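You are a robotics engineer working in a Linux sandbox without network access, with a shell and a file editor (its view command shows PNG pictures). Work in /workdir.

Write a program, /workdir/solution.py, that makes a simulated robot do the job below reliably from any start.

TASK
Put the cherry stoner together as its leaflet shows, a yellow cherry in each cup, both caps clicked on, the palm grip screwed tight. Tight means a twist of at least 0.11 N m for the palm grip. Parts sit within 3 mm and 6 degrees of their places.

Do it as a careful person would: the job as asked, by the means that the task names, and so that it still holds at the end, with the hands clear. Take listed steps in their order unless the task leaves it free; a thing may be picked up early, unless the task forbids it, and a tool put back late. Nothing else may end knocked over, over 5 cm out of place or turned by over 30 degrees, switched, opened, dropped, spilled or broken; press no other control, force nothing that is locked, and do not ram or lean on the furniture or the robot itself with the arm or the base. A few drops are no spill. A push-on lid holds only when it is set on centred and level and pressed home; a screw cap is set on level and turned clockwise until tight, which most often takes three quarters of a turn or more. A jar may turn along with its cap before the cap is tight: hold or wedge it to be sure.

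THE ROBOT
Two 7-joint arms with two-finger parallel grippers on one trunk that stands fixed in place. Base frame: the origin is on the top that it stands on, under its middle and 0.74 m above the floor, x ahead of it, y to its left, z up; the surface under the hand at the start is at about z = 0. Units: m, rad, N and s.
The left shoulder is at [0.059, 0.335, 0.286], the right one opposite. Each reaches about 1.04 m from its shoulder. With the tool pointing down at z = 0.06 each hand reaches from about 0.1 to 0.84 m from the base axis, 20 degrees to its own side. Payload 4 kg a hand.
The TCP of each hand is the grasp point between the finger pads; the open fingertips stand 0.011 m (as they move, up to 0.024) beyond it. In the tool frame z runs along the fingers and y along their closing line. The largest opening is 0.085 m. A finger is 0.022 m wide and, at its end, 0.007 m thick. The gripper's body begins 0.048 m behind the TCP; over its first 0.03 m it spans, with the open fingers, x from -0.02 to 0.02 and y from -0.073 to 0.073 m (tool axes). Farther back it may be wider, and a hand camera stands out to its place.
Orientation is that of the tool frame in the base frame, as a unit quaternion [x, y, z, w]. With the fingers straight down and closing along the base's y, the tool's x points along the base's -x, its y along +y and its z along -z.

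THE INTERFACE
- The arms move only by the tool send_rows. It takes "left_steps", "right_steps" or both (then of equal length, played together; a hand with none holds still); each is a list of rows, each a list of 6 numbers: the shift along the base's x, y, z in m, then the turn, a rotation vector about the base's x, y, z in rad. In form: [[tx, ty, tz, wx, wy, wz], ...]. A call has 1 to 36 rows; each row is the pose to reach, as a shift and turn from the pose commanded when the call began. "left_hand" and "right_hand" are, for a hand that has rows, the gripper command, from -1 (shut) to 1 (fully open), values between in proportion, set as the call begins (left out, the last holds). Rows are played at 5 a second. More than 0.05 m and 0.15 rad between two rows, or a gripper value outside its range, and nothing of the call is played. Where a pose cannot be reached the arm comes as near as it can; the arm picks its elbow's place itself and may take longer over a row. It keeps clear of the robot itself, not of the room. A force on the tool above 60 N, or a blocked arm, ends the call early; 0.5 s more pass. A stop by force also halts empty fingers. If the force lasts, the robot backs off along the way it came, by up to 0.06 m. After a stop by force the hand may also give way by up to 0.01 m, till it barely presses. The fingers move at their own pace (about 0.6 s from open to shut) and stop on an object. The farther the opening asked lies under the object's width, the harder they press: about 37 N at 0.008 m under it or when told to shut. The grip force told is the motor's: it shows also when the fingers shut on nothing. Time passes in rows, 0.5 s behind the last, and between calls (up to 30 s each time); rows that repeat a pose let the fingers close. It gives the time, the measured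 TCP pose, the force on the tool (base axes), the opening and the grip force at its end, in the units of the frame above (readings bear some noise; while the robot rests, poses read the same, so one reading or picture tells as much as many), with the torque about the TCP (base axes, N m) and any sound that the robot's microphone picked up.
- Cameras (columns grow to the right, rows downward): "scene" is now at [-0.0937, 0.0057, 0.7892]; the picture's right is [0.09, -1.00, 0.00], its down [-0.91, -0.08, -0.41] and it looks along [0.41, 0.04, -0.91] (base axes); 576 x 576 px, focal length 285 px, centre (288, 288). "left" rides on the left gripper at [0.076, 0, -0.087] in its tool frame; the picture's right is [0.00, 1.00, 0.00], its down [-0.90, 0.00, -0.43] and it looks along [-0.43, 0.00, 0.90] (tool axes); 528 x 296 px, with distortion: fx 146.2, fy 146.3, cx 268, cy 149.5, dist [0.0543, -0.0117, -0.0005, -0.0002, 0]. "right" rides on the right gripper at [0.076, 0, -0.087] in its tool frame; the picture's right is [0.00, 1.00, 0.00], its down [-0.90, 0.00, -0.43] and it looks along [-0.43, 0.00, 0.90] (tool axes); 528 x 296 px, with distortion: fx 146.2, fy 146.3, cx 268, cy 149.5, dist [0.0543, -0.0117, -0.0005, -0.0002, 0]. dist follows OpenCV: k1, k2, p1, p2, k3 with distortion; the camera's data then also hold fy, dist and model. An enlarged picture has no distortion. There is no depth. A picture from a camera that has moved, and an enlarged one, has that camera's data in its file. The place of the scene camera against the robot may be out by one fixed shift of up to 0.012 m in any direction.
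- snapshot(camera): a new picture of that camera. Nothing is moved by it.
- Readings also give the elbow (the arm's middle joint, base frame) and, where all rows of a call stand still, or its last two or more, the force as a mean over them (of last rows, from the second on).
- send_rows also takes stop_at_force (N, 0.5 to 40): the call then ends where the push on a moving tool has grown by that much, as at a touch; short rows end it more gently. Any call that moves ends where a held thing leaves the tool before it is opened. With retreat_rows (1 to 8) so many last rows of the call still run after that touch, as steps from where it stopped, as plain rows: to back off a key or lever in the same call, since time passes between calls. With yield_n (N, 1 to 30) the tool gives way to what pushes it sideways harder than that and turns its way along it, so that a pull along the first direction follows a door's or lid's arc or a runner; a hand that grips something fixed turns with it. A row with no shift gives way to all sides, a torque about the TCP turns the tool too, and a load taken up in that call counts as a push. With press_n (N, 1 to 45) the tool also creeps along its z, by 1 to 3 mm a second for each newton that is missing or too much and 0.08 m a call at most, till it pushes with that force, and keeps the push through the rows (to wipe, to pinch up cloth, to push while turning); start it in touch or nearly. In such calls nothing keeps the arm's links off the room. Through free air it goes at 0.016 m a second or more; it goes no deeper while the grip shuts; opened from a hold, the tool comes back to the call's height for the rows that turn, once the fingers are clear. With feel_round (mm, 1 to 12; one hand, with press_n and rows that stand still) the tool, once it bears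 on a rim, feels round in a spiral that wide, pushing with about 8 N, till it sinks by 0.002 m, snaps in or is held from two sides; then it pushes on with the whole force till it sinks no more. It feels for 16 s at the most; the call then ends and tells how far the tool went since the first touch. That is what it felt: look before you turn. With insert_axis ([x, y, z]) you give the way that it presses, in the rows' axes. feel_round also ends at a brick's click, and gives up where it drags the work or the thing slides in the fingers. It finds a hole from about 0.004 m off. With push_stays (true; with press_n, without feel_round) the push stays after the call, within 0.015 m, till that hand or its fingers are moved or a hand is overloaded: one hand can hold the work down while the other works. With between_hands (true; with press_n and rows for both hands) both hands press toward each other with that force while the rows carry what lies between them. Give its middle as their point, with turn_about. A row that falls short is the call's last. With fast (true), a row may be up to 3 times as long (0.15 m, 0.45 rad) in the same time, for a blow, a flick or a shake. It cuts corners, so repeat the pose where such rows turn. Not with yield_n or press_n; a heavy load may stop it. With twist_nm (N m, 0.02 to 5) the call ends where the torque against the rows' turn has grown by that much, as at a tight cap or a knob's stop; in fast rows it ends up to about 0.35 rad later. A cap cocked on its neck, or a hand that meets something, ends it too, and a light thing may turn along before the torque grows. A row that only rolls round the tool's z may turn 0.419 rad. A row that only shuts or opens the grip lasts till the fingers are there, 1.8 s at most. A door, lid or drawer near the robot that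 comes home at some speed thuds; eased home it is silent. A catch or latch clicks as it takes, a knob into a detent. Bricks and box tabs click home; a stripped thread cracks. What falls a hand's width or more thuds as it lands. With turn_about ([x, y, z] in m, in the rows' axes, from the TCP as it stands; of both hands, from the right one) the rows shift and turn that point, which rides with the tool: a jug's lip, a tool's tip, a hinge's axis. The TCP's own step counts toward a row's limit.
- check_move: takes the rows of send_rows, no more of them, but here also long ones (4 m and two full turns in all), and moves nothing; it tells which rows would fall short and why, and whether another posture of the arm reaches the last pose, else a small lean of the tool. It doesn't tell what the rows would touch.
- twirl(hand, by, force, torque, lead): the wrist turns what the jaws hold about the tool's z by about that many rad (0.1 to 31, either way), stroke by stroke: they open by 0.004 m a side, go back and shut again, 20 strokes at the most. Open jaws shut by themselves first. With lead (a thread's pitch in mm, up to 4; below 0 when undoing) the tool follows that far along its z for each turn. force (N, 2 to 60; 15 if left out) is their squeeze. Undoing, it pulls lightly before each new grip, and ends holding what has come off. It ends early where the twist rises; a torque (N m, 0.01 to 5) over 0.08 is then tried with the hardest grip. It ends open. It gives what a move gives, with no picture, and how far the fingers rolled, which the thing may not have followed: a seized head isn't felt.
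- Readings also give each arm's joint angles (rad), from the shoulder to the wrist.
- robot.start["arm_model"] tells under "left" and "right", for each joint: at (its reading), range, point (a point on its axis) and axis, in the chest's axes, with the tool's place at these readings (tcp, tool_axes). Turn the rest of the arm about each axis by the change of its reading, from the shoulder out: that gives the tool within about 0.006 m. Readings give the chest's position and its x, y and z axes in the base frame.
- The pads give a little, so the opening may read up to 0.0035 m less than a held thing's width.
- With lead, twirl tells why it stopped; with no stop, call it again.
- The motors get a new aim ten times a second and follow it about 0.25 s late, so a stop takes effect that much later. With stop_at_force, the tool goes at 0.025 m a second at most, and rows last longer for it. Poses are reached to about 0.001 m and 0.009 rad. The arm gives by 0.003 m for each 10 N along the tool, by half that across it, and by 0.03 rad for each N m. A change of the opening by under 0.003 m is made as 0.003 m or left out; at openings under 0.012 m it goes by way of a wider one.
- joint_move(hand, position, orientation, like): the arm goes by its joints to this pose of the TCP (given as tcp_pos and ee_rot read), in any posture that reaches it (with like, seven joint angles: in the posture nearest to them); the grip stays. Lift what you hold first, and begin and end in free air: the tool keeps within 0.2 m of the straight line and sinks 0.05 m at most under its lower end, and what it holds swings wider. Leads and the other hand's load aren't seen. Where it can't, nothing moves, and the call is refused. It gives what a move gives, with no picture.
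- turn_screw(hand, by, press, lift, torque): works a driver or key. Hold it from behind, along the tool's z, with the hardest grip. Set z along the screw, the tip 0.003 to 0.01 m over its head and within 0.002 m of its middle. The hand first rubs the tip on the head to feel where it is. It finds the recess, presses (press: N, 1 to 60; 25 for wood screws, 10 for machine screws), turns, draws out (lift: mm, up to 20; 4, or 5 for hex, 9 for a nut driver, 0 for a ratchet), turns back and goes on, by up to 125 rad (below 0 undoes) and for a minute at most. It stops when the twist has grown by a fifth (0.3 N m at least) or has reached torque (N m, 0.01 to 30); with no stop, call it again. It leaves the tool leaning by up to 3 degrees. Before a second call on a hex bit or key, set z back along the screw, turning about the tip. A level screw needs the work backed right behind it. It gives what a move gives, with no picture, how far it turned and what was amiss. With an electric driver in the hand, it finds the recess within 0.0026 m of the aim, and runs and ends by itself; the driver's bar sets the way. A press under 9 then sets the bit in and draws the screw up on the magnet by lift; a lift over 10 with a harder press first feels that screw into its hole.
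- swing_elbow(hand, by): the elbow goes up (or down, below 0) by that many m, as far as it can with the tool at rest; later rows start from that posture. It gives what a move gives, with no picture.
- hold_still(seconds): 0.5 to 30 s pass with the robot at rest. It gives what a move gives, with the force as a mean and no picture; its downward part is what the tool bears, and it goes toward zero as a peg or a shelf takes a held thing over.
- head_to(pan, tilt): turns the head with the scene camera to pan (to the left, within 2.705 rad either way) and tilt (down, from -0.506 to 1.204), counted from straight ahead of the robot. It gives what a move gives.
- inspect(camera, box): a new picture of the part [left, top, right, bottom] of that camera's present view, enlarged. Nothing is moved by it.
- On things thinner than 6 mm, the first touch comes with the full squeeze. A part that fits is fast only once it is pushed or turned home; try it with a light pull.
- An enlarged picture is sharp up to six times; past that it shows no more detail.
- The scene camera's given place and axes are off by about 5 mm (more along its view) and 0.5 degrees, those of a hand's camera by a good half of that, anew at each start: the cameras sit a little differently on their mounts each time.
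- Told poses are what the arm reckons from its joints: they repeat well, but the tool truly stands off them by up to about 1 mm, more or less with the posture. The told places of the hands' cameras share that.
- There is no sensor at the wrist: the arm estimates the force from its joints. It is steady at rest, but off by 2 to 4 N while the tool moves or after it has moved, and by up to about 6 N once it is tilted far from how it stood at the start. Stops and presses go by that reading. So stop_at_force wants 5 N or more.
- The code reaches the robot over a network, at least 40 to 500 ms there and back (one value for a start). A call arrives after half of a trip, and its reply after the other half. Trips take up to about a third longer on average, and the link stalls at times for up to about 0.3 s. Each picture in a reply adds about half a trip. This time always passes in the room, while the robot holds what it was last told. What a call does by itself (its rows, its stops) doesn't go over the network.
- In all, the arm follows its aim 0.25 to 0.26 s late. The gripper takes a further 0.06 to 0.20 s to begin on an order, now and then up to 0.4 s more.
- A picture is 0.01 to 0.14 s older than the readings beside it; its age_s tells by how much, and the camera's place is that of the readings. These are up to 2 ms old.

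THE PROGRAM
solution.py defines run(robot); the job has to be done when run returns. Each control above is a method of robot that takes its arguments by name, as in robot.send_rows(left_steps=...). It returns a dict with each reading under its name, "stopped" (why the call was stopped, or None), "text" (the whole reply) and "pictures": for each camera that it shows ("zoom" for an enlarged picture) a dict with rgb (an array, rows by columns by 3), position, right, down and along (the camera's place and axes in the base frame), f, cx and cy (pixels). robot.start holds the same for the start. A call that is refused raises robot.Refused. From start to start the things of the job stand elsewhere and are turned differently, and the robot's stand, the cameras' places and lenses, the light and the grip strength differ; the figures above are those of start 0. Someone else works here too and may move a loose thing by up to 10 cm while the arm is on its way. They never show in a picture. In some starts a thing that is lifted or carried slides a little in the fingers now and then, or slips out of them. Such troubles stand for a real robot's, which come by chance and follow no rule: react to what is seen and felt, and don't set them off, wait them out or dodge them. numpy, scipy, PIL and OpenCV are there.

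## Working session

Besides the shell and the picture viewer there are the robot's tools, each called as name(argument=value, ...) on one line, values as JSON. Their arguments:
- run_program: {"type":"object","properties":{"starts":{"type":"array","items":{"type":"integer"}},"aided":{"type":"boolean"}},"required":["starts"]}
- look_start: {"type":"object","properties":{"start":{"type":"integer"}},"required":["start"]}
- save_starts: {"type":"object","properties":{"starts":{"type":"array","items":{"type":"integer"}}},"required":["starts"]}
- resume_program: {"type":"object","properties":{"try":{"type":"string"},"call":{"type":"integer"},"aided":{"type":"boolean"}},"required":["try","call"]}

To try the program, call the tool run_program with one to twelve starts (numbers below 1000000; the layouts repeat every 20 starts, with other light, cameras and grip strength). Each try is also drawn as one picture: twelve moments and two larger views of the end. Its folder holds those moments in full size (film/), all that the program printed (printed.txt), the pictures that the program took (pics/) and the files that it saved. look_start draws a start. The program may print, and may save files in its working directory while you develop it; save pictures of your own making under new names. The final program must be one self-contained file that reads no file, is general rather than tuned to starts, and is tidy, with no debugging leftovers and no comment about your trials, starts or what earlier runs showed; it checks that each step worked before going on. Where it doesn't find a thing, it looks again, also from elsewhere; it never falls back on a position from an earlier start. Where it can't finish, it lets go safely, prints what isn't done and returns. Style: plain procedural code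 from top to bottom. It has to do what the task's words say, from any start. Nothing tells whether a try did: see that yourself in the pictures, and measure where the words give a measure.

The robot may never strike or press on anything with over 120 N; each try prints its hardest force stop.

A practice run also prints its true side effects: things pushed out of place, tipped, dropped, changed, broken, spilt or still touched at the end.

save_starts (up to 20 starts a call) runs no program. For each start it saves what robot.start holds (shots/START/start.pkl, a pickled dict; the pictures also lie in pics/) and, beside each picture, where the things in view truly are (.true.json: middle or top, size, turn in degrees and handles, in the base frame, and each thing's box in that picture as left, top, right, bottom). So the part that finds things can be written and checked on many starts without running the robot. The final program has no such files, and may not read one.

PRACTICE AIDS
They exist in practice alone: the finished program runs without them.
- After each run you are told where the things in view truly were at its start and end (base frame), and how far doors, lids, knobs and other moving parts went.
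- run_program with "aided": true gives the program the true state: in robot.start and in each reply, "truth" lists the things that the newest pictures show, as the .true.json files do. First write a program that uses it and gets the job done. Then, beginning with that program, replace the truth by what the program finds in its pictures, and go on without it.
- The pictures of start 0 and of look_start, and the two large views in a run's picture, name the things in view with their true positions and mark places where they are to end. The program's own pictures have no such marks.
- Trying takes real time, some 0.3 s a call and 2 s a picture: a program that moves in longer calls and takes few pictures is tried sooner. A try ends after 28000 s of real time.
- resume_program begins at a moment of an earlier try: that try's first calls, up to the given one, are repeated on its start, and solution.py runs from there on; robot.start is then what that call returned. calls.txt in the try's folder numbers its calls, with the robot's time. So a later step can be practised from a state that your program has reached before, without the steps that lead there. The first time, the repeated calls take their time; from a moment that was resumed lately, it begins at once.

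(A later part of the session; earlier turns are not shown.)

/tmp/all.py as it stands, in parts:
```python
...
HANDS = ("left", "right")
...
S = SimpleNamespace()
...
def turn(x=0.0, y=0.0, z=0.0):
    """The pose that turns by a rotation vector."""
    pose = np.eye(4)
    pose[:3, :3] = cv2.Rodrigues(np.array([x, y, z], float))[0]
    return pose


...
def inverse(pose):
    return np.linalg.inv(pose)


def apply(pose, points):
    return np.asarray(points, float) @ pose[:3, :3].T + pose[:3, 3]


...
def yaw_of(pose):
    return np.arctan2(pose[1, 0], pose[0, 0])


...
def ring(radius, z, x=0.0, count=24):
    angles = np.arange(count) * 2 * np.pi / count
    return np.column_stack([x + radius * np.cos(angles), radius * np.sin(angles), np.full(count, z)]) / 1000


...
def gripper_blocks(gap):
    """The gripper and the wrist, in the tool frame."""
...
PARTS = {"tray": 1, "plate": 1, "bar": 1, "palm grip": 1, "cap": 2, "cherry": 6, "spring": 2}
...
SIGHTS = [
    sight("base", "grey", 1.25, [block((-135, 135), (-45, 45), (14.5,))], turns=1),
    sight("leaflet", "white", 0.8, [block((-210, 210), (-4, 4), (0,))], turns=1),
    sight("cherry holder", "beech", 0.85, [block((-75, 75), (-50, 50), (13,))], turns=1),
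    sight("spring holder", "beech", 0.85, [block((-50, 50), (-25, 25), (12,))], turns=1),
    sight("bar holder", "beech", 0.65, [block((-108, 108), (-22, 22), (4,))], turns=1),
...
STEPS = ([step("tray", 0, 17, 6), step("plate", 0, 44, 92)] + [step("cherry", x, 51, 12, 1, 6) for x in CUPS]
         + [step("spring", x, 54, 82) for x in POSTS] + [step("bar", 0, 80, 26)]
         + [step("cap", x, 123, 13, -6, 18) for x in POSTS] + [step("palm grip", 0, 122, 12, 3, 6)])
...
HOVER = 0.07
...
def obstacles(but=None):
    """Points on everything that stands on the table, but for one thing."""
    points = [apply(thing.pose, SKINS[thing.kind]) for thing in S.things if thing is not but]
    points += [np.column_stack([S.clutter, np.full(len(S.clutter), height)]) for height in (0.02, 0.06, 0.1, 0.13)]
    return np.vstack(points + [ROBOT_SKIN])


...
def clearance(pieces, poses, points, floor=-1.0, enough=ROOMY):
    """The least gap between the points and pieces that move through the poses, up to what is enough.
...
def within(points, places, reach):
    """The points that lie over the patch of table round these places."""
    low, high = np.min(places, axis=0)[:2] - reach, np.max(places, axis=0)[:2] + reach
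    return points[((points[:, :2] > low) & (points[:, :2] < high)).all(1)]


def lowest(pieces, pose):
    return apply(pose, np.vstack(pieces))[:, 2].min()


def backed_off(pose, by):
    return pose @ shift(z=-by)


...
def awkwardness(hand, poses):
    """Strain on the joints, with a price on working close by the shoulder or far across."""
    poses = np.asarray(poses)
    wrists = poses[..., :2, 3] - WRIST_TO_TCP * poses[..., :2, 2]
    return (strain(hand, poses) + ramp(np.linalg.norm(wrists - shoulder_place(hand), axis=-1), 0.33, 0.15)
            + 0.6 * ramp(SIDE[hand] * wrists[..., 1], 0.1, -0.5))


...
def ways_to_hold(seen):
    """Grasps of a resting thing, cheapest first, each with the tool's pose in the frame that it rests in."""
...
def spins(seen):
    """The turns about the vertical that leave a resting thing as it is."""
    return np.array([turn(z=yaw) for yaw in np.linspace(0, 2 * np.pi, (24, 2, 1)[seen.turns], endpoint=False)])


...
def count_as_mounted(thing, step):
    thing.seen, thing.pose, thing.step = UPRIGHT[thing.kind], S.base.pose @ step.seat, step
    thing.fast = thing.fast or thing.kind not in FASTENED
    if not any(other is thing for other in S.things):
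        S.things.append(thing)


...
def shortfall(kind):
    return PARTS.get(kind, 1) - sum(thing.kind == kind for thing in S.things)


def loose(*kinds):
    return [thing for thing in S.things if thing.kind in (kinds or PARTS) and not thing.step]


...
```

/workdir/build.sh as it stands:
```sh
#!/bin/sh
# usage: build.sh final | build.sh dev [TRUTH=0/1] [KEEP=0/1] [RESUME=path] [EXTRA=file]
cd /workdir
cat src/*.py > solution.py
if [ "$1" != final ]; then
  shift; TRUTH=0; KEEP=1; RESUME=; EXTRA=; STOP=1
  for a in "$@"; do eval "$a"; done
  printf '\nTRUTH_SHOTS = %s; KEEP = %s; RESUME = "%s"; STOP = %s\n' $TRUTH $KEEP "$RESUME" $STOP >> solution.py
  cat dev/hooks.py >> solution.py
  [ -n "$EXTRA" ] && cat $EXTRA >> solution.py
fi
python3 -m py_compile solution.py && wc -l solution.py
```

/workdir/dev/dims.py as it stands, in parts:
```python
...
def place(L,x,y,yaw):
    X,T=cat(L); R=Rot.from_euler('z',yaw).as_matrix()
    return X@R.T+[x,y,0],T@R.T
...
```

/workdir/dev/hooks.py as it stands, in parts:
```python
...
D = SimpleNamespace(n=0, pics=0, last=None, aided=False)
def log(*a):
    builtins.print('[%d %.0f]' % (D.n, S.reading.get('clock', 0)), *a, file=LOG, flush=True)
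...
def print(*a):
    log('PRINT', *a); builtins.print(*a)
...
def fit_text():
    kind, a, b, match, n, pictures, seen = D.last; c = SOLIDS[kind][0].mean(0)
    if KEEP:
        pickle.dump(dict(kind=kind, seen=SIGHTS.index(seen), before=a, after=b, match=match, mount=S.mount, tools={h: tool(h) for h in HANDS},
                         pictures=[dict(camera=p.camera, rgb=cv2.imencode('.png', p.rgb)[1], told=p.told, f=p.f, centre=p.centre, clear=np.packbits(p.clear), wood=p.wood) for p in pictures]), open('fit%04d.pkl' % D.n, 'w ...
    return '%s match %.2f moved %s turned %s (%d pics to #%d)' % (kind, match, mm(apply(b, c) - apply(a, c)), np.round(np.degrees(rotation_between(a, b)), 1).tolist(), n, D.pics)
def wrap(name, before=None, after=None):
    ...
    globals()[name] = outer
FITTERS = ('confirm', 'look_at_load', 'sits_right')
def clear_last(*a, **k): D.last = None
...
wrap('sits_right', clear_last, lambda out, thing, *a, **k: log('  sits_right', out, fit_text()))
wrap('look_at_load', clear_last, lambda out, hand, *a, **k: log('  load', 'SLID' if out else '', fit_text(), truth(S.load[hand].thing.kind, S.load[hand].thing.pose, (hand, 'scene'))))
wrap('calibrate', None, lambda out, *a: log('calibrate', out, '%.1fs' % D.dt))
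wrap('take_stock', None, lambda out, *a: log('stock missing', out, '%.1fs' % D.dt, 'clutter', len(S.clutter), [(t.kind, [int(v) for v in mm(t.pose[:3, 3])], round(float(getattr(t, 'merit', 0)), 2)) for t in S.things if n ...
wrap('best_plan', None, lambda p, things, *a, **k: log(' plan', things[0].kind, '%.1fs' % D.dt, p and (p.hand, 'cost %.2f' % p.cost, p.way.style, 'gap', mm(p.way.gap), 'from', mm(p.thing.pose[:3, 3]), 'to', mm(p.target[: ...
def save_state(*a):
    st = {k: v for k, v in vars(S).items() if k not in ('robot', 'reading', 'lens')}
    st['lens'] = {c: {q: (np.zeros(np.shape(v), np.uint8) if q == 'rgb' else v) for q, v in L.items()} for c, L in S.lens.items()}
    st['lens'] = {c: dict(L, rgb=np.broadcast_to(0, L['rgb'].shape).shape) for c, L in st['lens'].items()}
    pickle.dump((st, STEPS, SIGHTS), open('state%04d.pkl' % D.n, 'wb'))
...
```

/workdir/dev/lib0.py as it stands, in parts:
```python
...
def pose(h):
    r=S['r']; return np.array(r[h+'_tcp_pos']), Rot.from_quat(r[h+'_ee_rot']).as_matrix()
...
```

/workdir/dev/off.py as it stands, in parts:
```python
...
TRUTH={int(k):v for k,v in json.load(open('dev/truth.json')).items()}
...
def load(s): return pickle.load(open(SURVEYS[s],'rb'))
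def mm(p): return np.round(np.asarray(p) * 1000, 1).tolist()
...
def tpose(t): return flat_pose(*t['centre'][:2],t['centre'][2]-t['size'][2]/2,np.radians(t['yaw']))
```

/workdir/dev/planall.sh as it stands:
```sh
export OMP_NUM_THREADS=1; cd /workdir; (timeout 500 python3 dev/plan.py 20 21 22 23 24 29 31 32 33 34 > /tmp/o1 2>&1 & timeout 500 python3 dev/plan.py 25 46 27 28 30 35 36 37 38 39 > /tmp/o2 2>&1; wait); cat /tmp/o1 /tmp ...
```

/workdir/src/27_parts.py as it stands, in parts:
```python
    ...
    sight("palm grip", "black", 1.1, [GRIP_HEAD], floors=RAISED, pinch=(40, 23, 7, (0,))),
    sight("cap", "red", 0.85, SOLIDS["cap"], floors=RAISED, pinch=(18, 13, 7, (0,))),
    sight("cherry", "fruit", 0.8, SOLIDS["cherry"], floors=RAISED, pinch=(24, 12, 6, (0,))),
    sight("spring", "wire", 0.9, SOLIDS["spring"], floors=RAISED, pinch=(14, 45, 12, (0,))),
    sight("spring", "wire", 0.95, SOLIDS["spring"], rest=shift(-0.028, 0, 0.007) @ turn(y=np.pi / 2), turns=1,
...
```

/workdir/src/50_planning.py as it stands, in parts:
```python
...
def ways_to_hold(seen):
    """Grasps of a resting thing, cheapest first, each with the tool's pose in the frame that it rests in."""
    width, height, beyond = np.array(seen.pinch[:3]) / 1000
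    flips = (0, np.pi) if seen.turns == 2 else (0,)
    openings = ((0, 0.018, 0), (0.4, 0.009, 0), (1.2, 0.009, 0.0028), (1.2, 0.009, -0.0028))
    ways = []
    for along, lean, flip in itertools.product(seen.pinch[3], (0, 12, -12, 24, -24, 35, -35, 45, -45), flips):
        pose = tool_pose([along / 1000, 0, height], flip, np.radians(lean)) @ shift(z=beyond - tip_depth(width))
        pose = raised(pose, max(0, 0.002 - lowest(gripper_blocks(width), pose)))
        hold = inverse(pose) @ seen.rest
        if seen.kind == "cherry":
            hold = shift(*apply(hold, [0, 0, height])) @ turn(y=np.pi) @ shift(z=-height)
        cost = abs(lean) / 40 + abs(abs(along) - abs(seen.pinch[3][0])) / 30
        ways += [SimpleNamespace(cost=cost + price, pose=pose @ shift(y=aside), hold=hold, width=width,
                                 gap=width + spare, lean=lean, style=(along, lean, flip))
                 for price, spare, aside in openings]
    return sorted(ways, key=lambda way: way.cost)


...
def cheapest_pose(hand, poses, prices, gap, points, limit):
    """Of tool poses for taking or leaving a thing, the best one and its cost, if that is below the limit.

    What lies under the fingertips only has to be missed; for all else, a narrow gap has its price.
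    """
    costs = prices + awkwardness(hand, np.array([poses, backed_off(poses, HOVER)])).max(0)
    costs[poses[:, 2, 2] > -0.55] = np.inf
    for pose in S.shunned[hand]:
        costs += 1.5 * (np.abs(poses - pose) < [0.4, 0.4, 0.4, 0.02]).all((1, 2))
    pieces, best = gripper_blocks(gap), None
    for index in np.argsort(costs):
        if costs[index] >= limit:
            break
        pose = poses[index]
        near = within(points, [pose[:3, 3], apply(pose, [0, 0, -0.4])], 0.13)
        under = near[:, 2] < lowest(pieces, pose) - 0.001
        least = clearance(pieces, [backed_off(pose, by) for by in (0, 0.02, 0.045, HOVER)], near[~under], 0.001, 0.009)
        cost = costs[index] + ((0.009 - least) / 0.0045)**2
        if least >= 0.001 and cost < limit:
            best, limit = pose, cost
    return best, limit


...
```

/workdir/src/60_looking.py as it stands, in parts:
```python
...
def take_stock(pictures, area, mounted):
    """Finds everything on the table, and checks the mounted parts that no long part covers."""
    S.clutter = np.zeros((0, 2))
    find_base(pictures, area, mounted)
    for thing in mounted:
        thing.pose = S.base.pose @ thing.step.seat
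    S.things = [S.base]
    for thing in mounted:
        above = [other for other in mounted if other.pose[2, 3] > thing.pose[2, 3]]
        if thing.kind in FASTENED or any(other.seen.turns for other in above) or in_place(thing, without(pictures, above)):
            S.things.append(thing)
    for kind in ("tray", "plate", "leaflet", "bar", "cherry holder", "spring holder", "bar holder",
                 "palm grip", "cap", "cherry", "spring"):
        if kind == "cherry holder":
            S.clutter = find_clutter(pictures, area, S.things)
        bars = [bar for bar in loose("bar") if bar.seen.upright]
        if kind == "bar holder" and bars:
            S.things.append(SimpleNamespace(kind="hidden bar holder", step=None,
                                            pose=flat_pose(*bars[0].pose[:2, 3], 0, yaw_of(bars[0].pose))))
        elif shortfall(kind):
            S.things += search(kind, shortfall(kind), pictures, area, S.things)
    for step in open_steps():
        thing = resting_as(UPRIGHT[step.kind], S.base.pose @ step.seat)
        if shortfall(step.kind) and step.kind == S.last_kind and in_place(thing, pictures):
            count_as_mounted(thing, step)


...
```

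View /tmp/a.png

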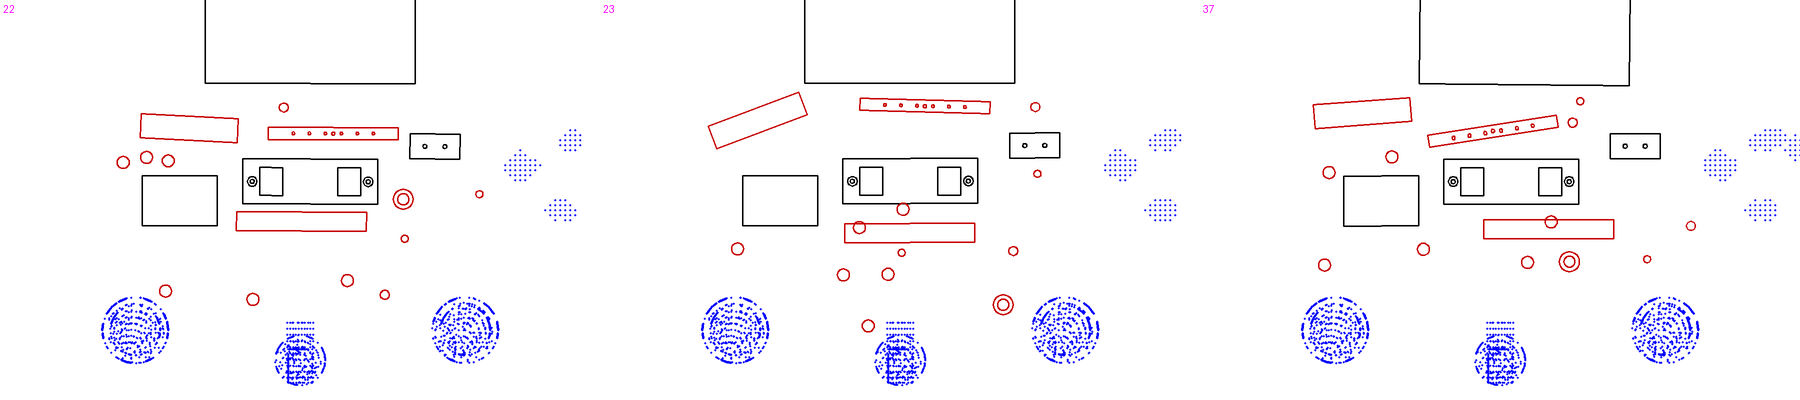

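```bash
cd /workdir; cat > /tmp/p.py <<'E'
exec(open('/workdir/dev/off.py').read())
def world(s):
    S.things,S.clutter=pickle.load(open(f'/tmp/world{s}.pkl','rb')); S.base=S.things[0]; S.busy_hand=None; S.shunned={h:[] for h in HANDS}
    for t in S.things: t.seen=[q for q in SIGHTS if q.kind==t.kind and q.upright==t.seen.upright][0]; t.fast=False
def show(t,step):
    pts=obstacles(t); resting = t.pose @ inverse(t.seen.rest) @ spins(t.seen); rows=[]
    for way in ways_to_hold(t.seen):
        for h in HANDS:
            P=resting@way.pose; A=awkwardness(h,np.array([P,backed_off(P,HOVER)])).max(0)
            for p,a in zip(P,A):
                if a<9:
                    near=within(pts,[p[:3,3],apply(p,[0,0,-.4])],0.13); near=near[near[:,2]>lowest(gripper_blocks(way.gap),p)-0.001]
                    rows.append((round(1000*clearance(gripper_blocks(way.gap),[backed_off(p,b) for b in (0,.02,.045,.07)],near),1),h,way.style,round(1000*way.gap),round(a,1),round(np.degrees(yaw_of(p@turn(y=np.pi))))))
    for r in sorted(rows,key=lambda r:-r[0])[:6]: print(r)
world(22); print('no tray'); show(loose('plate')[0],STEPS[1]); count_as_mounted(loose('tray')[0],STEPS[0]); print('tray'); show(loose('plate')[0],STEPS[1])
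print([t['centre'] for t in TRUTH[2] if t['kind'] in ('plate','base')], mm(loose('plate')[0].pose[:3,3]), mm(S.base.pose[:3,3]))
world(23); c=min(loose('cherry'),key=lambda t:t.pose[0,3]); show(c,STEPS[3])
print([t['centre'] for t in TRUTH[17] if t['kind'] in ('bar','cap')])
E
python3 /tmp/p.py
```

```text
no tray
(np.float64(0.9), 'right', (8, 0, 0), 47, np.float64(0.1), -90)
(np.float64(0.9), 'left', (-8, 0, 0), 47, np.float64(0.1), 90)
(np.float64(0.9), 'right', (16, 0, 0), 47, np.float64(0.1), -90)
(np.float64(0.9), 'left', (-16, 0, 0), 47, np.float64(0.1), 90)
(np.float64(0.9), 'right', (8, 12, 0), 47, np.float64(0.1), -90)
(np.float64(0.9), 'right', (8, -12, 0), 47, np.float64(0.2), -90)
tray
(np.float64(0.9), 'right', (8, 0, 0), 47, np.float64(0.1), -90)
(np.float64(0.9), 'left', (-8, 0, 0), 47, np.float64(0.1), 90)
(np.float64(0.9), 'right', (16, 0, 0), 47, np.float64(0.1), -90)
(np.float64(0.9), 'left', (-16, 0, 0), 47, np.float64(0.1), 90)
(np.float64(0.9), 'right', (8, 12, 0), 47, np.float64(0.1), -90)
(np.float64(0.9), 'right', (8, -12, 0), 47, np.float64(0.2), -90)
[[0.277, -0.003, 0.005], [0.358, -0.02, 0.068]] [277.2, -2.5, -0.0] [357.2, -19.8, 0.0]
(20.0, 'right', (0, -24, 0), 42, np.float64(0.2), -150)
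(20.0, 'right', (0, -24, 0), 42, np.float64(0.3), -135)
(20.0, 'right', (0, -24, 0), 42, np.float64(0.3), -120)
(20.0, 'left', (0, 35, 0), 42, np.float64(1.0), 15)
(20.0, 'right', (0, 35, 0), 42, np.float64(0.2), 15)
(20.0, 'right', (0, 35, 0), 42, np.float64(0.3), 30)
[[0.458, 0.015, 0.037], [0.268, -0.382, 0.01], [0.475, -0.145, 0.01]]
```

```bash
cd /workdir; cat > /tmp/p.py <<'E'
exec(open('/workdir/dev/off.py').read())
from scipy.spatial import cKDTree
def outline(t):
    a,b=np.array(t['size'][:2])/2; 
    if t['kind'] in ('cherry','cap','grip') or t['kind']=='spring' and t['size'][2]>0.03: q=ring(1000*a,0,count=60)
    else:
        u=np.linspace(-1,1,200)[:,None]; q=np.vstack([np.hstack([u*a,0*u+s*b,0*u]) for s in (-1,1)]+[np.hstack([0*u+s*a,u*b,0*u]) for s in (-1,1)])
    return apply(tpose(t),q)[:,:2]
print(sorted({(t['kind'],tuple(t['size'])) for t in TRUTH[2]}))
for L in range(20):
    T=[t for t in TRUTH[L] if t['kind'] in ('base','tray','plate','bar','cherry','cap','grip','spring') or 'holder' in t['kind']]; o=[]
    for a,b in itertools.combinations(T,2):
        d=cKDTree(outline(a)).query(outline(b))[0].min()*1000
        if d<22: o.append('%s-%s %.0f'%(a['kind'][:3],b['kind'][:3],d))
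    print(L,', '.join(o))
E
python3 /tmp/p.py
```

```text
[('bar', (0.26, 0.024, 0.054)), ('bar holder', (0.22, 0.044, 0.046)), ('base', (0.27, 0.09, 0.136)), ('blue chive pot', (0.056, 0.056, 0.114)), ('cap', (0.018, 0.018, 0.02)), ('cherry', (0.024, 0.024, 0.024)), ('cherry holder', (0.15, 0.1, 0.013)), ('grip', (0.04, 0.04, 0.034)), ('orange basil pot', (0.056, 0.056, 0.092)), ('plate', (0.26, 0.038, 0.01)), ('spring', (0.014, 0.014, 0.056)), ('spring holder', (0.1, 0.05, 0.032)), ('tray', (0.194, 0.048, 0.024)), ('yellow thyme pot', (0.056, 0.056, 0.088))]
0 pla-che 4, pla-che 0, pla-che 0, pla-spr 16, che-che 3, che-spr 20, bar-bar 0, cap-spr 18
1 tra-che 19, pla-che 1, bar-bar 0
2 pla-bas 17, che-che 19, che-che 18, bar-bar 0, cap-bar 21
3 pla-che 17, pla-che 0, pla-spr 14, che-bas 0
4 che-bar 12, che-che 9
5 pla-che 7, che-che 18, bar-bar 0
6 tra-che 20, pla-che 0, spr-bas 15, bar-bar 0
7 tra-bar 20, pla-che 2, che-bas 15
8 pla-che 0, pla-spr 11, pla-spr 10, spr-bas 16, bar-bar 0, bar-bas 19
9 che-che 6, spr-spr 17, spr-bas 20, bar-bar 0
10 pla-che 0, bar-bar 0
11 pla-spr 0, che-che 17
12 pla-che 0, pla-spr 22, bar-bar 0
13 che-che 2, spr-spr 3, bar-bar 0
14 pla-che 4, pla-spr 3, che-bas 17, bar-bar 0, cap-bar 19, cap-bas 14, cap-bar 16
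15 pla-che 0, spr-spr 0, bar-bar 0
16 pla-bar 0, pla-bas 21, spr-spr 10
17 pla-che 1, che-che 18, bar-cap 22
18 pla-che 5, pla-spr 3, spr-bar 17
19 pla-bar 0
```

```bash
cd /workdir; python3 - <<'E'
def sub(p,a,b):
    s=open(p).read(); assert a in s,(p,a); open(p,'w').write(s.replace(a,b))
R='/workdir/src/27_parts.py'
sub(R,'pinch=(18, 13, 7, (0,))','pinch=(18, 13, 7, (0, 5, -5))')
sub(R,'pinch=(24, 12, 6, (0,))','pinch=(24, 12, 6, (0, 5, -5))')
sub(R,'pinch=(14, 45, 12, (0,))','pinch=(14, 45, 12, (0, 5, -5))')
P='/workdir/src/50_planning.py'
sub(P,'''cost = abs(lean) / 40 + abs(abs(along) - abs(seen.pinch[3][0])) / 30''','''cost = abs(lean) / 40 + abs(abs(along) - abs(seen.pinch[3][0])) / (30 if seen.turns else 6)''')
sub(P,'''near[~under], 0.001, 0.009)''','''near[~under], 0.0, 0.009)''')
sub(P,'''if least >= 0.001 and cost < limit''','''if least > 0 and cost < limit''')
E
time sh dev/planall.sh
```

```text
20 3s ASIDE che r c0.6 14/19@552,-304; ASIDE che l c0.7 11/19@440,191
21 3s ASIDE che r c0.7 10/19@472,-271; spr l c4.2 L35 n 10/14
22 4s pla l c4.9 n 10/17
23 28s ASIDE che r c0.7 11/19@456,143; che r c2.0 10/11
24 8s che l c2.0 L-35 17/19; OFFER bar l c2.7 16/14 (-32, 0, 3.141592653589793) [348.0,-28.0,252.0] taker (-16, 0, 0) cams 1 1; bar r c3.6 30/18
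29 8s che r c1.1 L-24 20/35v
31 3s ASIDE spr l c0.6 11/22@424,176; pla l c2.0 L12 n 19/17
32 7s ASIDE che r c0.5 14/19@520,-287
33 6s 
34 7s ASIDE spr l c0.7 13/22@424,239
25 2s ASIDE che r c0.6 14/19@520,-303
46 3s ASIDE che l c1.5 L-45 16/11@438,407; pla r c2.6 L24 10/13
27 3s 
28 3s ASIDE che l c0.3 10/19@440,206; ASIDE pal l c1.2 L12 14/11@229,-64
30 4s ASIDE che r c0.6 13/13@328,-57
35 2s ASIDE che l c0.6 11/14@408,256
36 5s ASIDE bar l c1.9 10/19@510,260; OFFER bar l c0.1 10/11 (32, 0, 3.141592653589793) [412.0,52.0,332.0] taker (16, 0, 0) cams 1 1; ASIDE pal l c1.2 L-12 10/11@234,-79
37 21s ASIDE che l c0.6 11/14@504,206; cap r c4.6 L24 10/11
38 5s ASIDE che l c0.6 10/19@344,159; ASIDE spr l c0.6 17/17@376,223; pla l c2.1 n 17/17; OFFER bar r c1.4 14/10 (32, 0, 0) [348.0,28.0,332.0] taker (-16, 0, 0) cams 1 1; bar l c2.4 33/18
39 5s ASIDE bar l c1.6 10/19@510,360; OFFER bar l c0.0 16/13 (32, 0, 3.141592653589793) [412.0,52.0,332.0] taker (16, 0, 0) cams 1 1
real	1m16.971s
user	2m9.695s
sys	0m0.099s
```

```bash
cd /workdir; python3 - <<'E'
def sub(p,a,b):
    s=open(p).read(); assert a in s,(p,a); open(p,'w').write(s.replace(a,b))
H='/workdir/dev/hooks.py'
s=open(H).read().replace('sits_right','in_place'); open(H,'w').write(s)
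sub(H,"log('stock missing', out,","log('stock missing', [k for k in PARTS if shortfall(k)], 'mounted', sum(bool(t.step) for t in S.things),")
sub(H,"wrap('best_plan', None, lambda p, things, *a, **k: log(' plan', things[0].kind,","wrap('take', lambda p: log(' plan', p.thing.kind, p.hand, 'cost %.2f' % p.cost, p.way.style, 'gap', mm(p.way.gap), 'from', mm(p.thing.pose[:3, 3]), 'to', mm(p.place[:3, 3])))\nwrap('take_over', lambda p: log(' HANDOVER', p.hand, 'cost %.2f' % p.cost, p.way.style))\nwrap('fasten', lambda t: (save_state(), log('FASTEN', t.kind)))\nwrap('feel', lambda h, g: log('  feel to', mm(g[:3, 3])))\nif 0: wrap('best_plan', None, lambda p, things, *a, **k: log(' plan', things[0].kind,")
sub(H,"wrap('look_at_load', clear_last, lambda out, hand, *a, **k: log('  load', 'SLID' if out else '', fit_text(),","wrap('look_at_load', clear_last, lambda out, hand, *a, **k: log('  load', 'SLID' if out else '', fit_text() if D.last else 'cherry match',")
E
cat dev/stat.py; cat dev/sb.sh; ./build.sh dev TRUTH=1 STOP=3
```

```text
import re,sys,glob,collections,numpy as np
for f in sorted(glob.glob('/workdir/runs/'+sys.argv[1]+'*/log.txt')):
    out=[];cur=None
    for l in open(f):
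        m=re.match(r'\[(\d+) (\d+)\] +(.*)',l)
        if not m: continue
        t=m.group(3)
        if t.startswith('WORK'): cur=[t[5:t.index('[')-1][:4],m.group(1),'']; out.append(cur)
        elif cur is None: continue
        elif t.startswith('plan') and "'" in t: cur[2]+=t[t.index("'")+1].upper()
        elif 'SLID' in t: cur[2]+='~'
        elif t.startswith('PRINT'): cur[2]+='!'
        elif t.startswith('rows'):
            if 'held thing' in t: cur[2]+='X'
            elif 'stopped' in t: cur[2]+='s'
            if 'snap' in t: cur[2]+='*'
            if 'thud' in t: cur[2]+='T'
            if 'out of reach' in t: cur[2]+='o'
        elif t.startswith('twirl'): cur[2]+='w'
        elif t.startswith('joint_move'): cur[2]+='j'
    print(f.split('/')[-2],' '.join('%s%s:%s'%(a[:2],b if set(c)-set('LRw*') else '',c) for a,b,c in out))
#!/bin/sh
# lines before the first setback(s): sb.sh run n [which]
f=$(ls -d /workdir/runs/$1*)/log.txt
grep -m${3:-1} -B$2 "PRINT Setback\|Traceback" $f | tail -n $(($2+1)) | sed 's/ pics to / /; s/, /,/g; s/.stopped in row [0-9]* (.* hand).: .*//' | cut -c1-${W:-190}
1692 solution.py
```

run_program(starts=[56,41,42,43,44,58,45,50], aided=true)

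```text
start 56: the program ran to its end; ended at 824 s after 429 calls; force stops 0; side effects: none; picture: runs/019_start56/film.png
truly, at the start (base frame, m): stone tray middle [0.461, 0.258, 0.012], turned -86.0 degrees; cup plate middle [0.224, -0.081, 0.005], turned -113.0 degrees; yellow cherry middle [0.141, 0.201, 0.012], turned -83.0 degrees; yellow cherry middle [0.311, 0.354, 0.012], turned 103.0 degrees; yellow cherry middle [0.505, 0.125, 0.012], turned -161.0 degrees; yellow cherry middle [0.225, 0.129, 0.012], turned -92.0 degrees; yellow cherry middle [0.218, 0.226, 0.012], turned 160.0 degrees; yellow cherry middle [0.552, 0.242, 0.012], turned 43.0 degrees; return spring middle [0.489, -0.325, 0.028], turned 169.0 degrees; return spring middle [0.386, -0.238, 0.028], turned -170.0 degrees; punch bar middle [0.165, -0.047, 0.017], turned 90.0 degrees; post cap middle [0.308, -0.249, 0.01], turned -99.0 degrees; post cap middle [0.432, -0.356, 0.01], turned -81.0 degrees; palm grip middle [0.177, -0.343, 0.017], turned -16.0 degrees; cherry holder middle [0.318, 0.24, 0.007], turned -90.0 degrees; cherry stoner leaflet middle [0.644, -0.022, 0.133], turned -90.0 degrees
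truly, at the end (base frame, m): stone tray middle [0.358, -0.02, 0.029], turned -90.0 degrees; cup plate middle [0.358, -0.021, 0.049], turned -90.0 degrees; yellow cherry middle [0.358, -0.005, 0.063], turned 176.0 degrees; yellow cherry middle [0.357, 0.059, 0.063], turned 164.0 degrees; yellow cherry middle [0.358, -0.069, 0.063], turned -85.0 degrees; yellow cherry middle [0.358, -0.037, 0.063], turned 119.0 degrees; yellow cherry middle [0.358, 0.027, 0.063], turned 24.0 degrees; yellow cherry middle [0.358, -0.101, 0.063], turned -137.0 degrees; return spring middle [0.357, -0.136, 0.082], turned -103.0 degrees; return spring middle [0.358, 0.096, 0.082], turned 144.0 degrees; punch bar middle [0.358, -0.021, 0.107], turned 90.0 degrees; post cap middle [0.358, 0.096, 0.133], turned -144.0 degrees; post cap middle [0.358, -0.136, 0.133], turned -157.0 degrees; palm grip middle [0.358, -0.021, 0.139], turned 30.0 degrees; blue chive pot middle [0.438, -0.535, 0.057], turned -90.0 degrees; yellow thyme pot middle [0.298, -0.53, 0.044], turned -90.0 degrees

start 41: the program ran to its end; ended at 773 s after 450 calls; force stops 0; side effects: none; picture: runs/019_start41/film.png
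truly, at the start (base frame, m): stone tray middle [0.398, 0.295, 0.012], turned -90.0 degrees; cup plate middle [0.19, 0.068, 0.005], turned 78.0 degrees; yellow cherry middle [0.492, 0.27, 0.012], turned -115.0 degrees; yellow cherry middle [0.039, 0.165, 0.012], turned 116.0 degrees; yellow cherry middle [0.134, 0.28, 0.012], turned 179.0 degrees; yellow cherry middle [0.183, 0.329, 0.012], turned -35.0 degrees; yellow cherry middle [0.343, 0.263, 0.012], turned 173.0 degrees; yellow cherry middle [0.201, 0.077, 0.022], turned -120.0 degrees; return spring middle [0.163, -0.099, 0.007], turned -12.0 degrees; return spring middle [0.333, -0.316, 0.028], turned 171.0 degrees; punch bar middle [0.415, 0.011, 0.037], turned -82.0 degrees; post cap middle [0.159, -0.309, 0.01], turned 141.0 degrees; palm grip middle [0.212, -0.134, 0.017], turned -164.0 degrees; spring holder middle [0.378, -0.22, 0.016], turned -90.0 degrees; cherry stoner leaflet middle [0.578, -0.005, 0.133], turned -89.0 degrees; punch bar holder middle [0.415, 0.011, 0.023], turned -82.0 degrees
truly, at the end (base frame, m): stone tray middle [0.308, 0.03, 0.029], turned -90.0 degrees; cup plate middle [0.307, 0.03, 0.049], turned 90.0 degrees; yellow cherry middle [0.307, -0.05, 0.063], turned -65.0 degrees; yellow cherry middle [0.307, 0.014, 0.063], turned 11.0 degrees; yellow cherry middle [0.307, 0.11, 0.063], turned -59.0 degrees; yellow cherry middle [0.307, 0.078, 0.063], turned 68.0 degrees; yellow cherry middle [0.307, 0.046, 0.063], turned 70.0 degrees; yellow cherry middle [0.307, -0.018, 0.063], turned 132.0 degrees; return spring middle [0.308, 0.145, 0.082], turned 75.0 degrees; return spring middle [0.307, -0.086, 0.082], turned 114.0 degrees; punch bar middle [0.307, 0.031, 0.107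], turned -90.0 degrees; post cap middle [0.308, -0.086, 0.133], turned 47.0 degrees; post cap middle [0.308, 0.146, 0.133], turned 96.0 degrees; palm grip middle [0.307, 0.031, 0.139], turned 31.0 degrees; blue chive pot middle [0.388, -0.485, 0.057], turned -90.0 degrees; herb planter leaflet middle [0.597, -0.71, 0.133], turned -90.0 degrees

start 42: the program ran to its end; ended at 684 s after 476 calls; force stops 0; side effects: none; picture: runs/019_start42/film.png
truly, at the start (base frame, m): stone tray middle [0.463, 0.221, 0.012], turned -93.0 degrees; cup plate middle [0.277, -0.003, 0.005], turned -90.0 degrees; yellow cherry middle [0.122, 0.093, 0.012], turned -136.0 degrees; yellow cherry middle [0.394, 0.353, 0.012], turned -117.0 degrees; yellow cherry middle [0.137, 0.268, 0.012], turned 23.0 degrees; yellow cherry middle [0.405, 0.306, 0.012], turned -92.0 degrees; yellow cherry middle [0.398, 0.263, 0.012], turned -104.0 degrees; yellow cherry middle [0.159, -0.095, 0.012], turned -54.0 degrees; return spring middle [0.243, -0.21, 0.028], turned -106.0 degrees; return spring middle [0.333, -0.359, 0.028], turned -39.0 degrees; punch bar middle [0.453, -0.066, 0.037], turned -90.0 degrees; post cap middle [0.505, 0.033, 0.01], turned -129.0 degrees; palm grip middle [0.322, -0.207, 0.017], turned 84.0 degrees; punch bar holder middle [0.453, -0.066, 0.023], turned -90.0 degrees; cherry stoner leaflet middle [0.647, -0.02, 0.133], turned -90.0 degrees; stoner base middle [0.358, -0.02, 0.068], turned -90.0 degrees
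truly, at the end (base frame, m): stone tray middle [0.358, -0.02, 0.029], turned -90.0 degrees; cup plate middle [0.358, -0.021, 0.049], turned -90.0 degrees; yellow cherry middle [0.358, -0.005, 0.063], turned 118.0 degrees; yellow cherry middle [0.358, -0.101, 0.063], turned -163.0 degrees; yellow cherry middle [0.358, 0.059, 0.063], turned 159.0 degrees; yellow cherry middle [0.358, -0.069, 0.063], turned 148.0 degrees; yellow cherry middle [0.358, -0.037, 0.063], turned -178.0 degrees; yellow cherry middle [0.358, 0.027, 0.063], turned 45.0 degrees; return spring middle [0.359, -0.137, 0.082], turned 73.0 degrees; return spring middle [0.359, 0.095, 0.082], turned 52.0 degrees; punch bar middle [0.357, -0.02, 0.107], turned -90.0 degrees; post cap middle [0.505, 0.033, 0.01], turned -129.0 degrees; palm grip middle [0.322, -0.207, 0.017], turned 84.0 degrees; blue chive pot middle [0.438, -0.535, 0.057], turned -90.0 degrees; orange basil pot middle [0.388, -0.445, 0.046], turned -90.0 degrees; yellow thyme pot middle [0.298, -0.53, 0.044], turned -90.0 degrees
Setback: the plate is not where it was.
Setback: the bar is not in its seat.
Setback: no plate can be found.

start 43: the program ran to its end; ended at 851 s after 542 calls; force stops 0; side effects: none; picture: runs/019_start43/film.png
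truly, at the start (base frame, m): stone tray middle [0.478, 0.284, 0.012], turned 111.0 degrees; cup plate middle [0.253, -0.02, 0.005], turned -90.0 degrees; yellow cherry middle [0.222, 0.325, 0.012], turned 141.0 degrees; yellow cherry middle [0.301, -0.006, 0.012], turned 91.0 degrees; yellow cherry middle [0.17, 0.024, 0.012], turned -164.0 degrees; yellow cherry middle [0.17, 0.114, 0.012], turned -120.0 degrees; yellow cherry middle [0.067, 0.064, 0.012], turned 3.0 degrees; yellow cherry middle [0.264, 0.081, 0.022], turned 68.0 degrees; return spring middle [0.213, -0.004, 0.028], turned 80.0 degrees; return spring middle [0.372, -0.275, 0.028], turned 10.0 degrees; punch bar middle [0.507, -0.05, 0.037], turned -92.0 degrees; post cap middle [0.505, -0.271, 0.01], turned -160.0 degrees; post cap middle [0.216, -0.227, 0.01], turned 54.0 degrees; palm grip middle [0.11, -0.207, 0.017], turned -68.0 degrees; spring holder middle [0.428, -0.27, 0.016], turned -90.0 degrees; punch bar holder middle [0.507, -0.05, 0.023], turned -92.0 degrees
truly, at the end (base frame, m): stone tray middle [0.357, -0.02, 0.029], turned 90.0 degrees; cup plate middle [0.358, -0.021, 0.049], turned -90.0 degrees; yellow cherry middle [0.358, 0.027, 0.063], turned -114.0 degrees; yellow cherry middle [0.358, 0.059, 0.063], turned -179.0 degrees; yellow cherry middle [0.358, -0.069, 0.063], turned -87.0 degrees; yellow cherry middle [0.358, -0.005, 0.063], turned 136.0 degrees; yellow cherry middle [0.358, -0.037, 0.063], turned 35.0 degrees; yellow cherry middle [0.358, -0.101, 0.063], turned 163.0 degrees; return spring middle [0.358, -0.136, 0.082], turned -133.0 degrees; return spring middle [0.358, 0.096, 0.082], turned 10.0 degrees; punch bar middle [0.358, -0.019, 0.107],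 turned -90.0 degrees; post cap middle [0.358, -0.136, 0.133], turned -70.0 degrees; post cap middle [0.358, 0.096, 0.133], turned -133.0 degrees; palm grip middle [0.358, -0.019, 0.139], turned -103.0 degrees; blue chive pot middle [0.438, -0.535, 0.057], turned -90.0 degrees; yellow thyme pot middle [0.298, -0.53, 0.044], turned -90.0 degrees
Setback: the tray is not where it was.
Setback: the cap cannot be made out in the fingers.

start 44: the program ran to its end; ended at 924 s after 529 calls; force stops 0; side effects: none; picture: runs/019_start44/film.png
truly, at the start (base frame, m): stone tray middle [0.448, 0.245, 0.012], turned -90.0 degrees; cup plate middle [0.242, -0.026, 0.005], turned -90.0 degrees; yellow cherry middle [0.594, 0.227, 0.012], turned -143.0 degrees; yellow cherry middle [0.346, 0.383, 0.012], turned -139.0 degrees; yellow cherry middle [0.158, 0.126, 0.012], turned -48.0 degrees; yellow cherry middle [0.506, 0.139, 0.012], turned 41.0 degrees; yellow cherry middle [0.154, 0.357, 0.012], turned -159.0 degrees; yellow cherry middle [0.389, 0.313, 0.012], turned -50.0 degrees; return spring middle [0.495, -0.166, 0.028], turned 120.0 degrees; return spring middle [0.284, -0.308, 0.028], turned -42.0 degrees; punch bar middle [0.132, 0.083, 0.012], turned 104.0 degrees; post cap middle [0.186, -0.182, 0.01], turned -114.0 degrees; palm grip middle [0.583, -0.362, 0.017], turned 114.0 degrees; cherry stoner leaflet middle [0.644, -0.028, 0.133], turned -91.0 degrees; punch bar holder middle [0.473, -0.02, 0.023], turned -90.0 degrees; stoner base middle [0.358, -0.02, 0.068], turned -90.0 degrees
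truly, at the end (base frame, m): stone tray middle [0.357, -0.021, 0.029], turned -90.0 degrees; cup plate middle [0.358, -0.021, 0.049], turned -90.0 degrees; yellow cherry middle [0.358, -0.069, 0.063], turned 52.0 degrees; yellow cherry middle [0.358, -0.005, 0.063], turned -76.0 degrees; yellow cherry middle [0.359, 0.059, 0.063], turned -137.0 degrees; yellow cherry middle [0.358, -0.101, 0.063], turned 132.0 degrees; yellow cherry middle [0.358, 0.027, 0.063], turned 141.0 degrees; yellow cherry middle [0.358, -0.037, 0.063], turned -121.0 degrees; return spring middle [0.357, -0.136, 0.082], turned -166.0 degrees; return spring middle [0.358, 0.096, 0.082], turned -86.0 degrees; punch bar middle [0.357, -0.02, 0.107], turned 90.0 degrees; post cap middle [0.358, 0.096, 0.133], turned 67.0 degrees; post cap middle [0.358, -0.136, 0.133], turned 54.0 degrees; palm grip middle [0.357, -0.02, 0.139], turned -156.0 degrees; blue chive pot middle [0.438, -0.535, 0.057], turned -90.0 degrees; yellow thyme pot middle [0.298, -0.53, 0.044], turned -90.0 degrees
Setback: the tray is not where it was.

start 58: the program ran to its end; ended at 930 s after 431 calls; force stops 0; side effects: none; picture: runs/019_start58/film.png
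truly, at the start (base frame, m): stone tray middle [0.348, 0.245, 0.012], turned -90.0 degrees; cup plate middle [0.171, -0.102, 0.005], turned -92.0 degrees; yellow cherry middle [0.457, 0.232, 0.012], turned -103.0 degrees; yellow cherry middle [0.273, 0.138, 0.012], turned 3.0 degrees; yellow cherry middle [0.172, -0.011, 0.022], turned 38.0 degrees; yellow cherry middle [0.136, 0.108, 0.012], turned 147.0 degrees; yellow cherry middle [0.418, 0.151, 0.012], turned 179.0 degrees; yellow cherry middle [0.53, 0.266, 0.012], turned 83.0 degrees; return spring middle [0.18, -0.091, 0.038], turned -177.0 degrees; return spring middle [0.329, -0.14, 0.028], turned -70.0 degrees; punch bar middle [0.095, -0.114, 0.012], turned 87.0 degrees; post cap middle [0.394, -0.17, 0.01], turned 27.0 degrees; post cap middle [0.346, -0.181, 0.01], turned -30.0 degrees; palm grip middle [0.411, -0.396, 0.017], turned -129.0 degrees; cherry stoner leaflet middle [0.547, -0.02, 0.133], turned -90.0 degrees; punch bar holder middle [0.373, -0.02, 0.023], turned -90.0 degrees
truly, at the end (base frame, m): stone tray middle [0.258, -0.021, 0.029], turned -90.0 degrees; cup plate middle [0.259, -0.02, 0.049], turned -90.0 degrees; yellow cherry middle [0.259, -0.068, 0.063], turned -73.0 degrees; yellow cherry middle [0.258, 0.06, 0.063], turned -3.0 degrees; yellow cherry middle [0.259, -0.004, 0.063], turned -156.0 degrees; yellow cherry middle [0.258, 0.028, 0.063], turned 42.0 degrees; yellow cherry middle [0.259, -0.1, 0.063], turned -79.0 degrees; yellow cherry middle [0.259, -0.036, 0.063], turned -38.0 degrees; return spring middle [0.257, -0.136, 0.082], turned 4.0 degrees; return spring middle [0.259, 0.096, 0.082], turned -70.0 degrees; punch bar middle [0.258, -0.021, 0.107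], turned 90.0 degrees; post cap middle [0.258, -0.136, 0.133], turned -62.0 degrees; post cap middle [0.258, 0.096, 0.133], turned -74.0 degrees; palm grip middle [0.258, -0.021, 0.139], turned -38.0 degrees; blue chive pot middle [0.338, -0.535, 0.057], turned -90.0 degrees; herb planter leaflet middle [0.547, -0.76, 0.133], turned -90.0 degrees

start 45: the program ran to its end; ended at 1007 s after 554 calls; force stops 0; side effects: none; picture: runs/019_start45/film.png
truly, at the start (base frame, m): stone tray middle [0.496, 0.321, 0.012], turned 3.0 degrees; cup plate middle [0.261, -0.017, 0.005], turned -92.0 degrees; yellow cherry middle [0.398, 0.251, 0.012], turned 95.0 degrees; yellow cherry middle [0.2, -0.004, 0.012], turned -74.0 degrees; yellow cherry middle [0.188, 0.059, 0.012], turned 18.0 degrees; yellow cherry middle [0.259, -0.065, 0.019], turned -73.0 degrees; yellow cherry middle [0.191, -0.098, 0.012], turned 60.0 degrees; yellow cherry middle [0.214, 0.159, 0.012], turned -13.0 degrees; return spring middle [0.161, -0.189, 0.028], turned 155.0 degrees; return spring middle [0.165, -0.276, 0.028], turned 138.0 degrees; punch bar middle [0.448, 0.058, 0.037], turned -93.0 degrees; post cap middle [0.512, -0.379, 0.01], turned 101.0 degrees; post cap middle [0.287, -0.342, 0.01], turned 50.0 degrees; palm grip middle [0.313, -0.254, 0.017], turned -118.0 degrees; cherry stoner leaflet middle [0.6, -0.008, 0.133], turned -90.0 degrees; punch bar holder middle [0.448, 0.058, 0.023], turned -93.0 degrees
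truly, at the end (base frame, m): stone tray middle [0.358, -0.02, 0.029], turned -90.0 degrees; cup plate middle [0.357, -0.019, 0.049], turned -90.0 degrees; yellow cherry middle [0.357, -0.067, 0.063], turned -160.0 degrees; yellow cherry middle [0.357, -0.035, 0.063], turned -165.0 degrees; yellow cherry middle [0.357, -0.003, 0.063], turned -133.0 degrees; yellow cherry middle [0.357, -0.099, 0.063], turned 170.0 degrees; yellow cherry middle [0.357, 0.029, 0.063], turned -150.0 degrees; yellow cherry middle [0.357, 0.061, 0.063], turned -117.0 degrees; return spring middle [0.358, -0.135, 0.082], turned -24.0 degrees; return spring middle [0.358, 0.097, 0.082], turned 93.0 degrees; punch bar middle [0.358, -0.021, 0.107], turned -90.0 degrees; post cap middle [0.358, -0.136, 0.133], turned -168.0 degrees; post cap middle [0.358, 0.096, 0.133], turned 155.0 degrees; palm grip middle [0.315, -0.235, 0.017], turned -50.0 degrees; blue chive pot middle [0.438, -0.535, 0.057], turned -90.0 degrees; yellow thyme pot middle [0.298, -0.53, 0.044], turned -90.0 degrees
Setback: the palm grip is not properly in the fingers.
Setback: no palm grip can be found.
Setback: no palm grip can be found.

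start 50: the program ran to its end; ended at 814 s after 413 calls; force stops 0; side effects: none; picture: runs/019_start50/film.png
truly, at the start (base frame, m): stone tray middle [0.442, 0.516, 0.012], turned -93.0 degrees; cup plate middle [0.262, 0.124, 0.005], turned -88.0 degrees; yellow cherry middle [0.31, 0.569, 0.012], turned -149.0 degrees; yellow cherry middle [0.144, 0.218, 0.012], turned 138.0 degrees; yellow cherry middle [0.504, 0.392, 0.012], turned 56.0 degrees; yellow cherry middle [0.253, 0.141, 0.022], turned 52.0 degrees; return spring middle [0.281, -0.161, 0.028], turned -31.0 degrees; return spring middle [0.18, 0.011, 0.028], turned 55.0 degrees; punch bar middle [0.485, 0.141, 0.037], turned -101.0 degrees; post cap middle [0.515, -0.054, 0.01], turned 56.0 degrees; post cap middle [0.549, -0.111, 0.01], turned 127.0 degrees; palm grip middle [0.258, -0.103, 0.017], turned 39.0 degrees; cherry holder middle [0.318, 0.44, 0.007], turned -90.0 degrees; spring holder middle [0.428, -0.07, 0.016], turned -90.0 degrees; punch bar holder middle [0.485, 0.141, 0.023], turned -101.0 degrees; stoner base middle [0.358, 0.18, 0.068], turned -90.0 degrees
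truly, at the end (base frame, m): stone tray middle [0.359, 0.181, 0.029], turned -90.0 degrees; cup plate middle [0.357, 0.179, 0.049], turned -90.0 degrees; yellow cherry middle [0.357, 0.259, 0.063], turned 40.0 degrees; yellow cherry middle [0.357, 0.131, 0.063], turned -150.0 degrees; yellow cherry middle [0.357, 0.195, 0.063], turned -117.0 degrees; yellow cherry middle [0.357, 0.099, 0.063], turned 121.0 degrees; yellow cherry middle [0.357, 0.163, 0.063], turned -7.0 degrees; yellow cherry middle [0.357, 0.227, 0.063], turned -145.0 degrees; return spring middle [0.357, 0.296, 0.082], turned -76.0 degrees; return spring middle [0.357, 0.064, 0.082], turned -128.0 degrees; punch bar middle [0.357, 0.18, 0.107], turned -90.0 degrees; post cap middle [0.358, 0.296, 0.133], turned -5.0 degrees; post cap middle [0.358, 0.064, 0.133], turned -159.0 degrees; palm grip middle [0.357, 0.18, 0.139], turned -138.0 degrees; planter tank middle [0.433, -0.56, 0.034], turned -90.0 degrees; herb planter leaflet middle [0.647, -0.56, 0.133], turned -90.0 degrees
```

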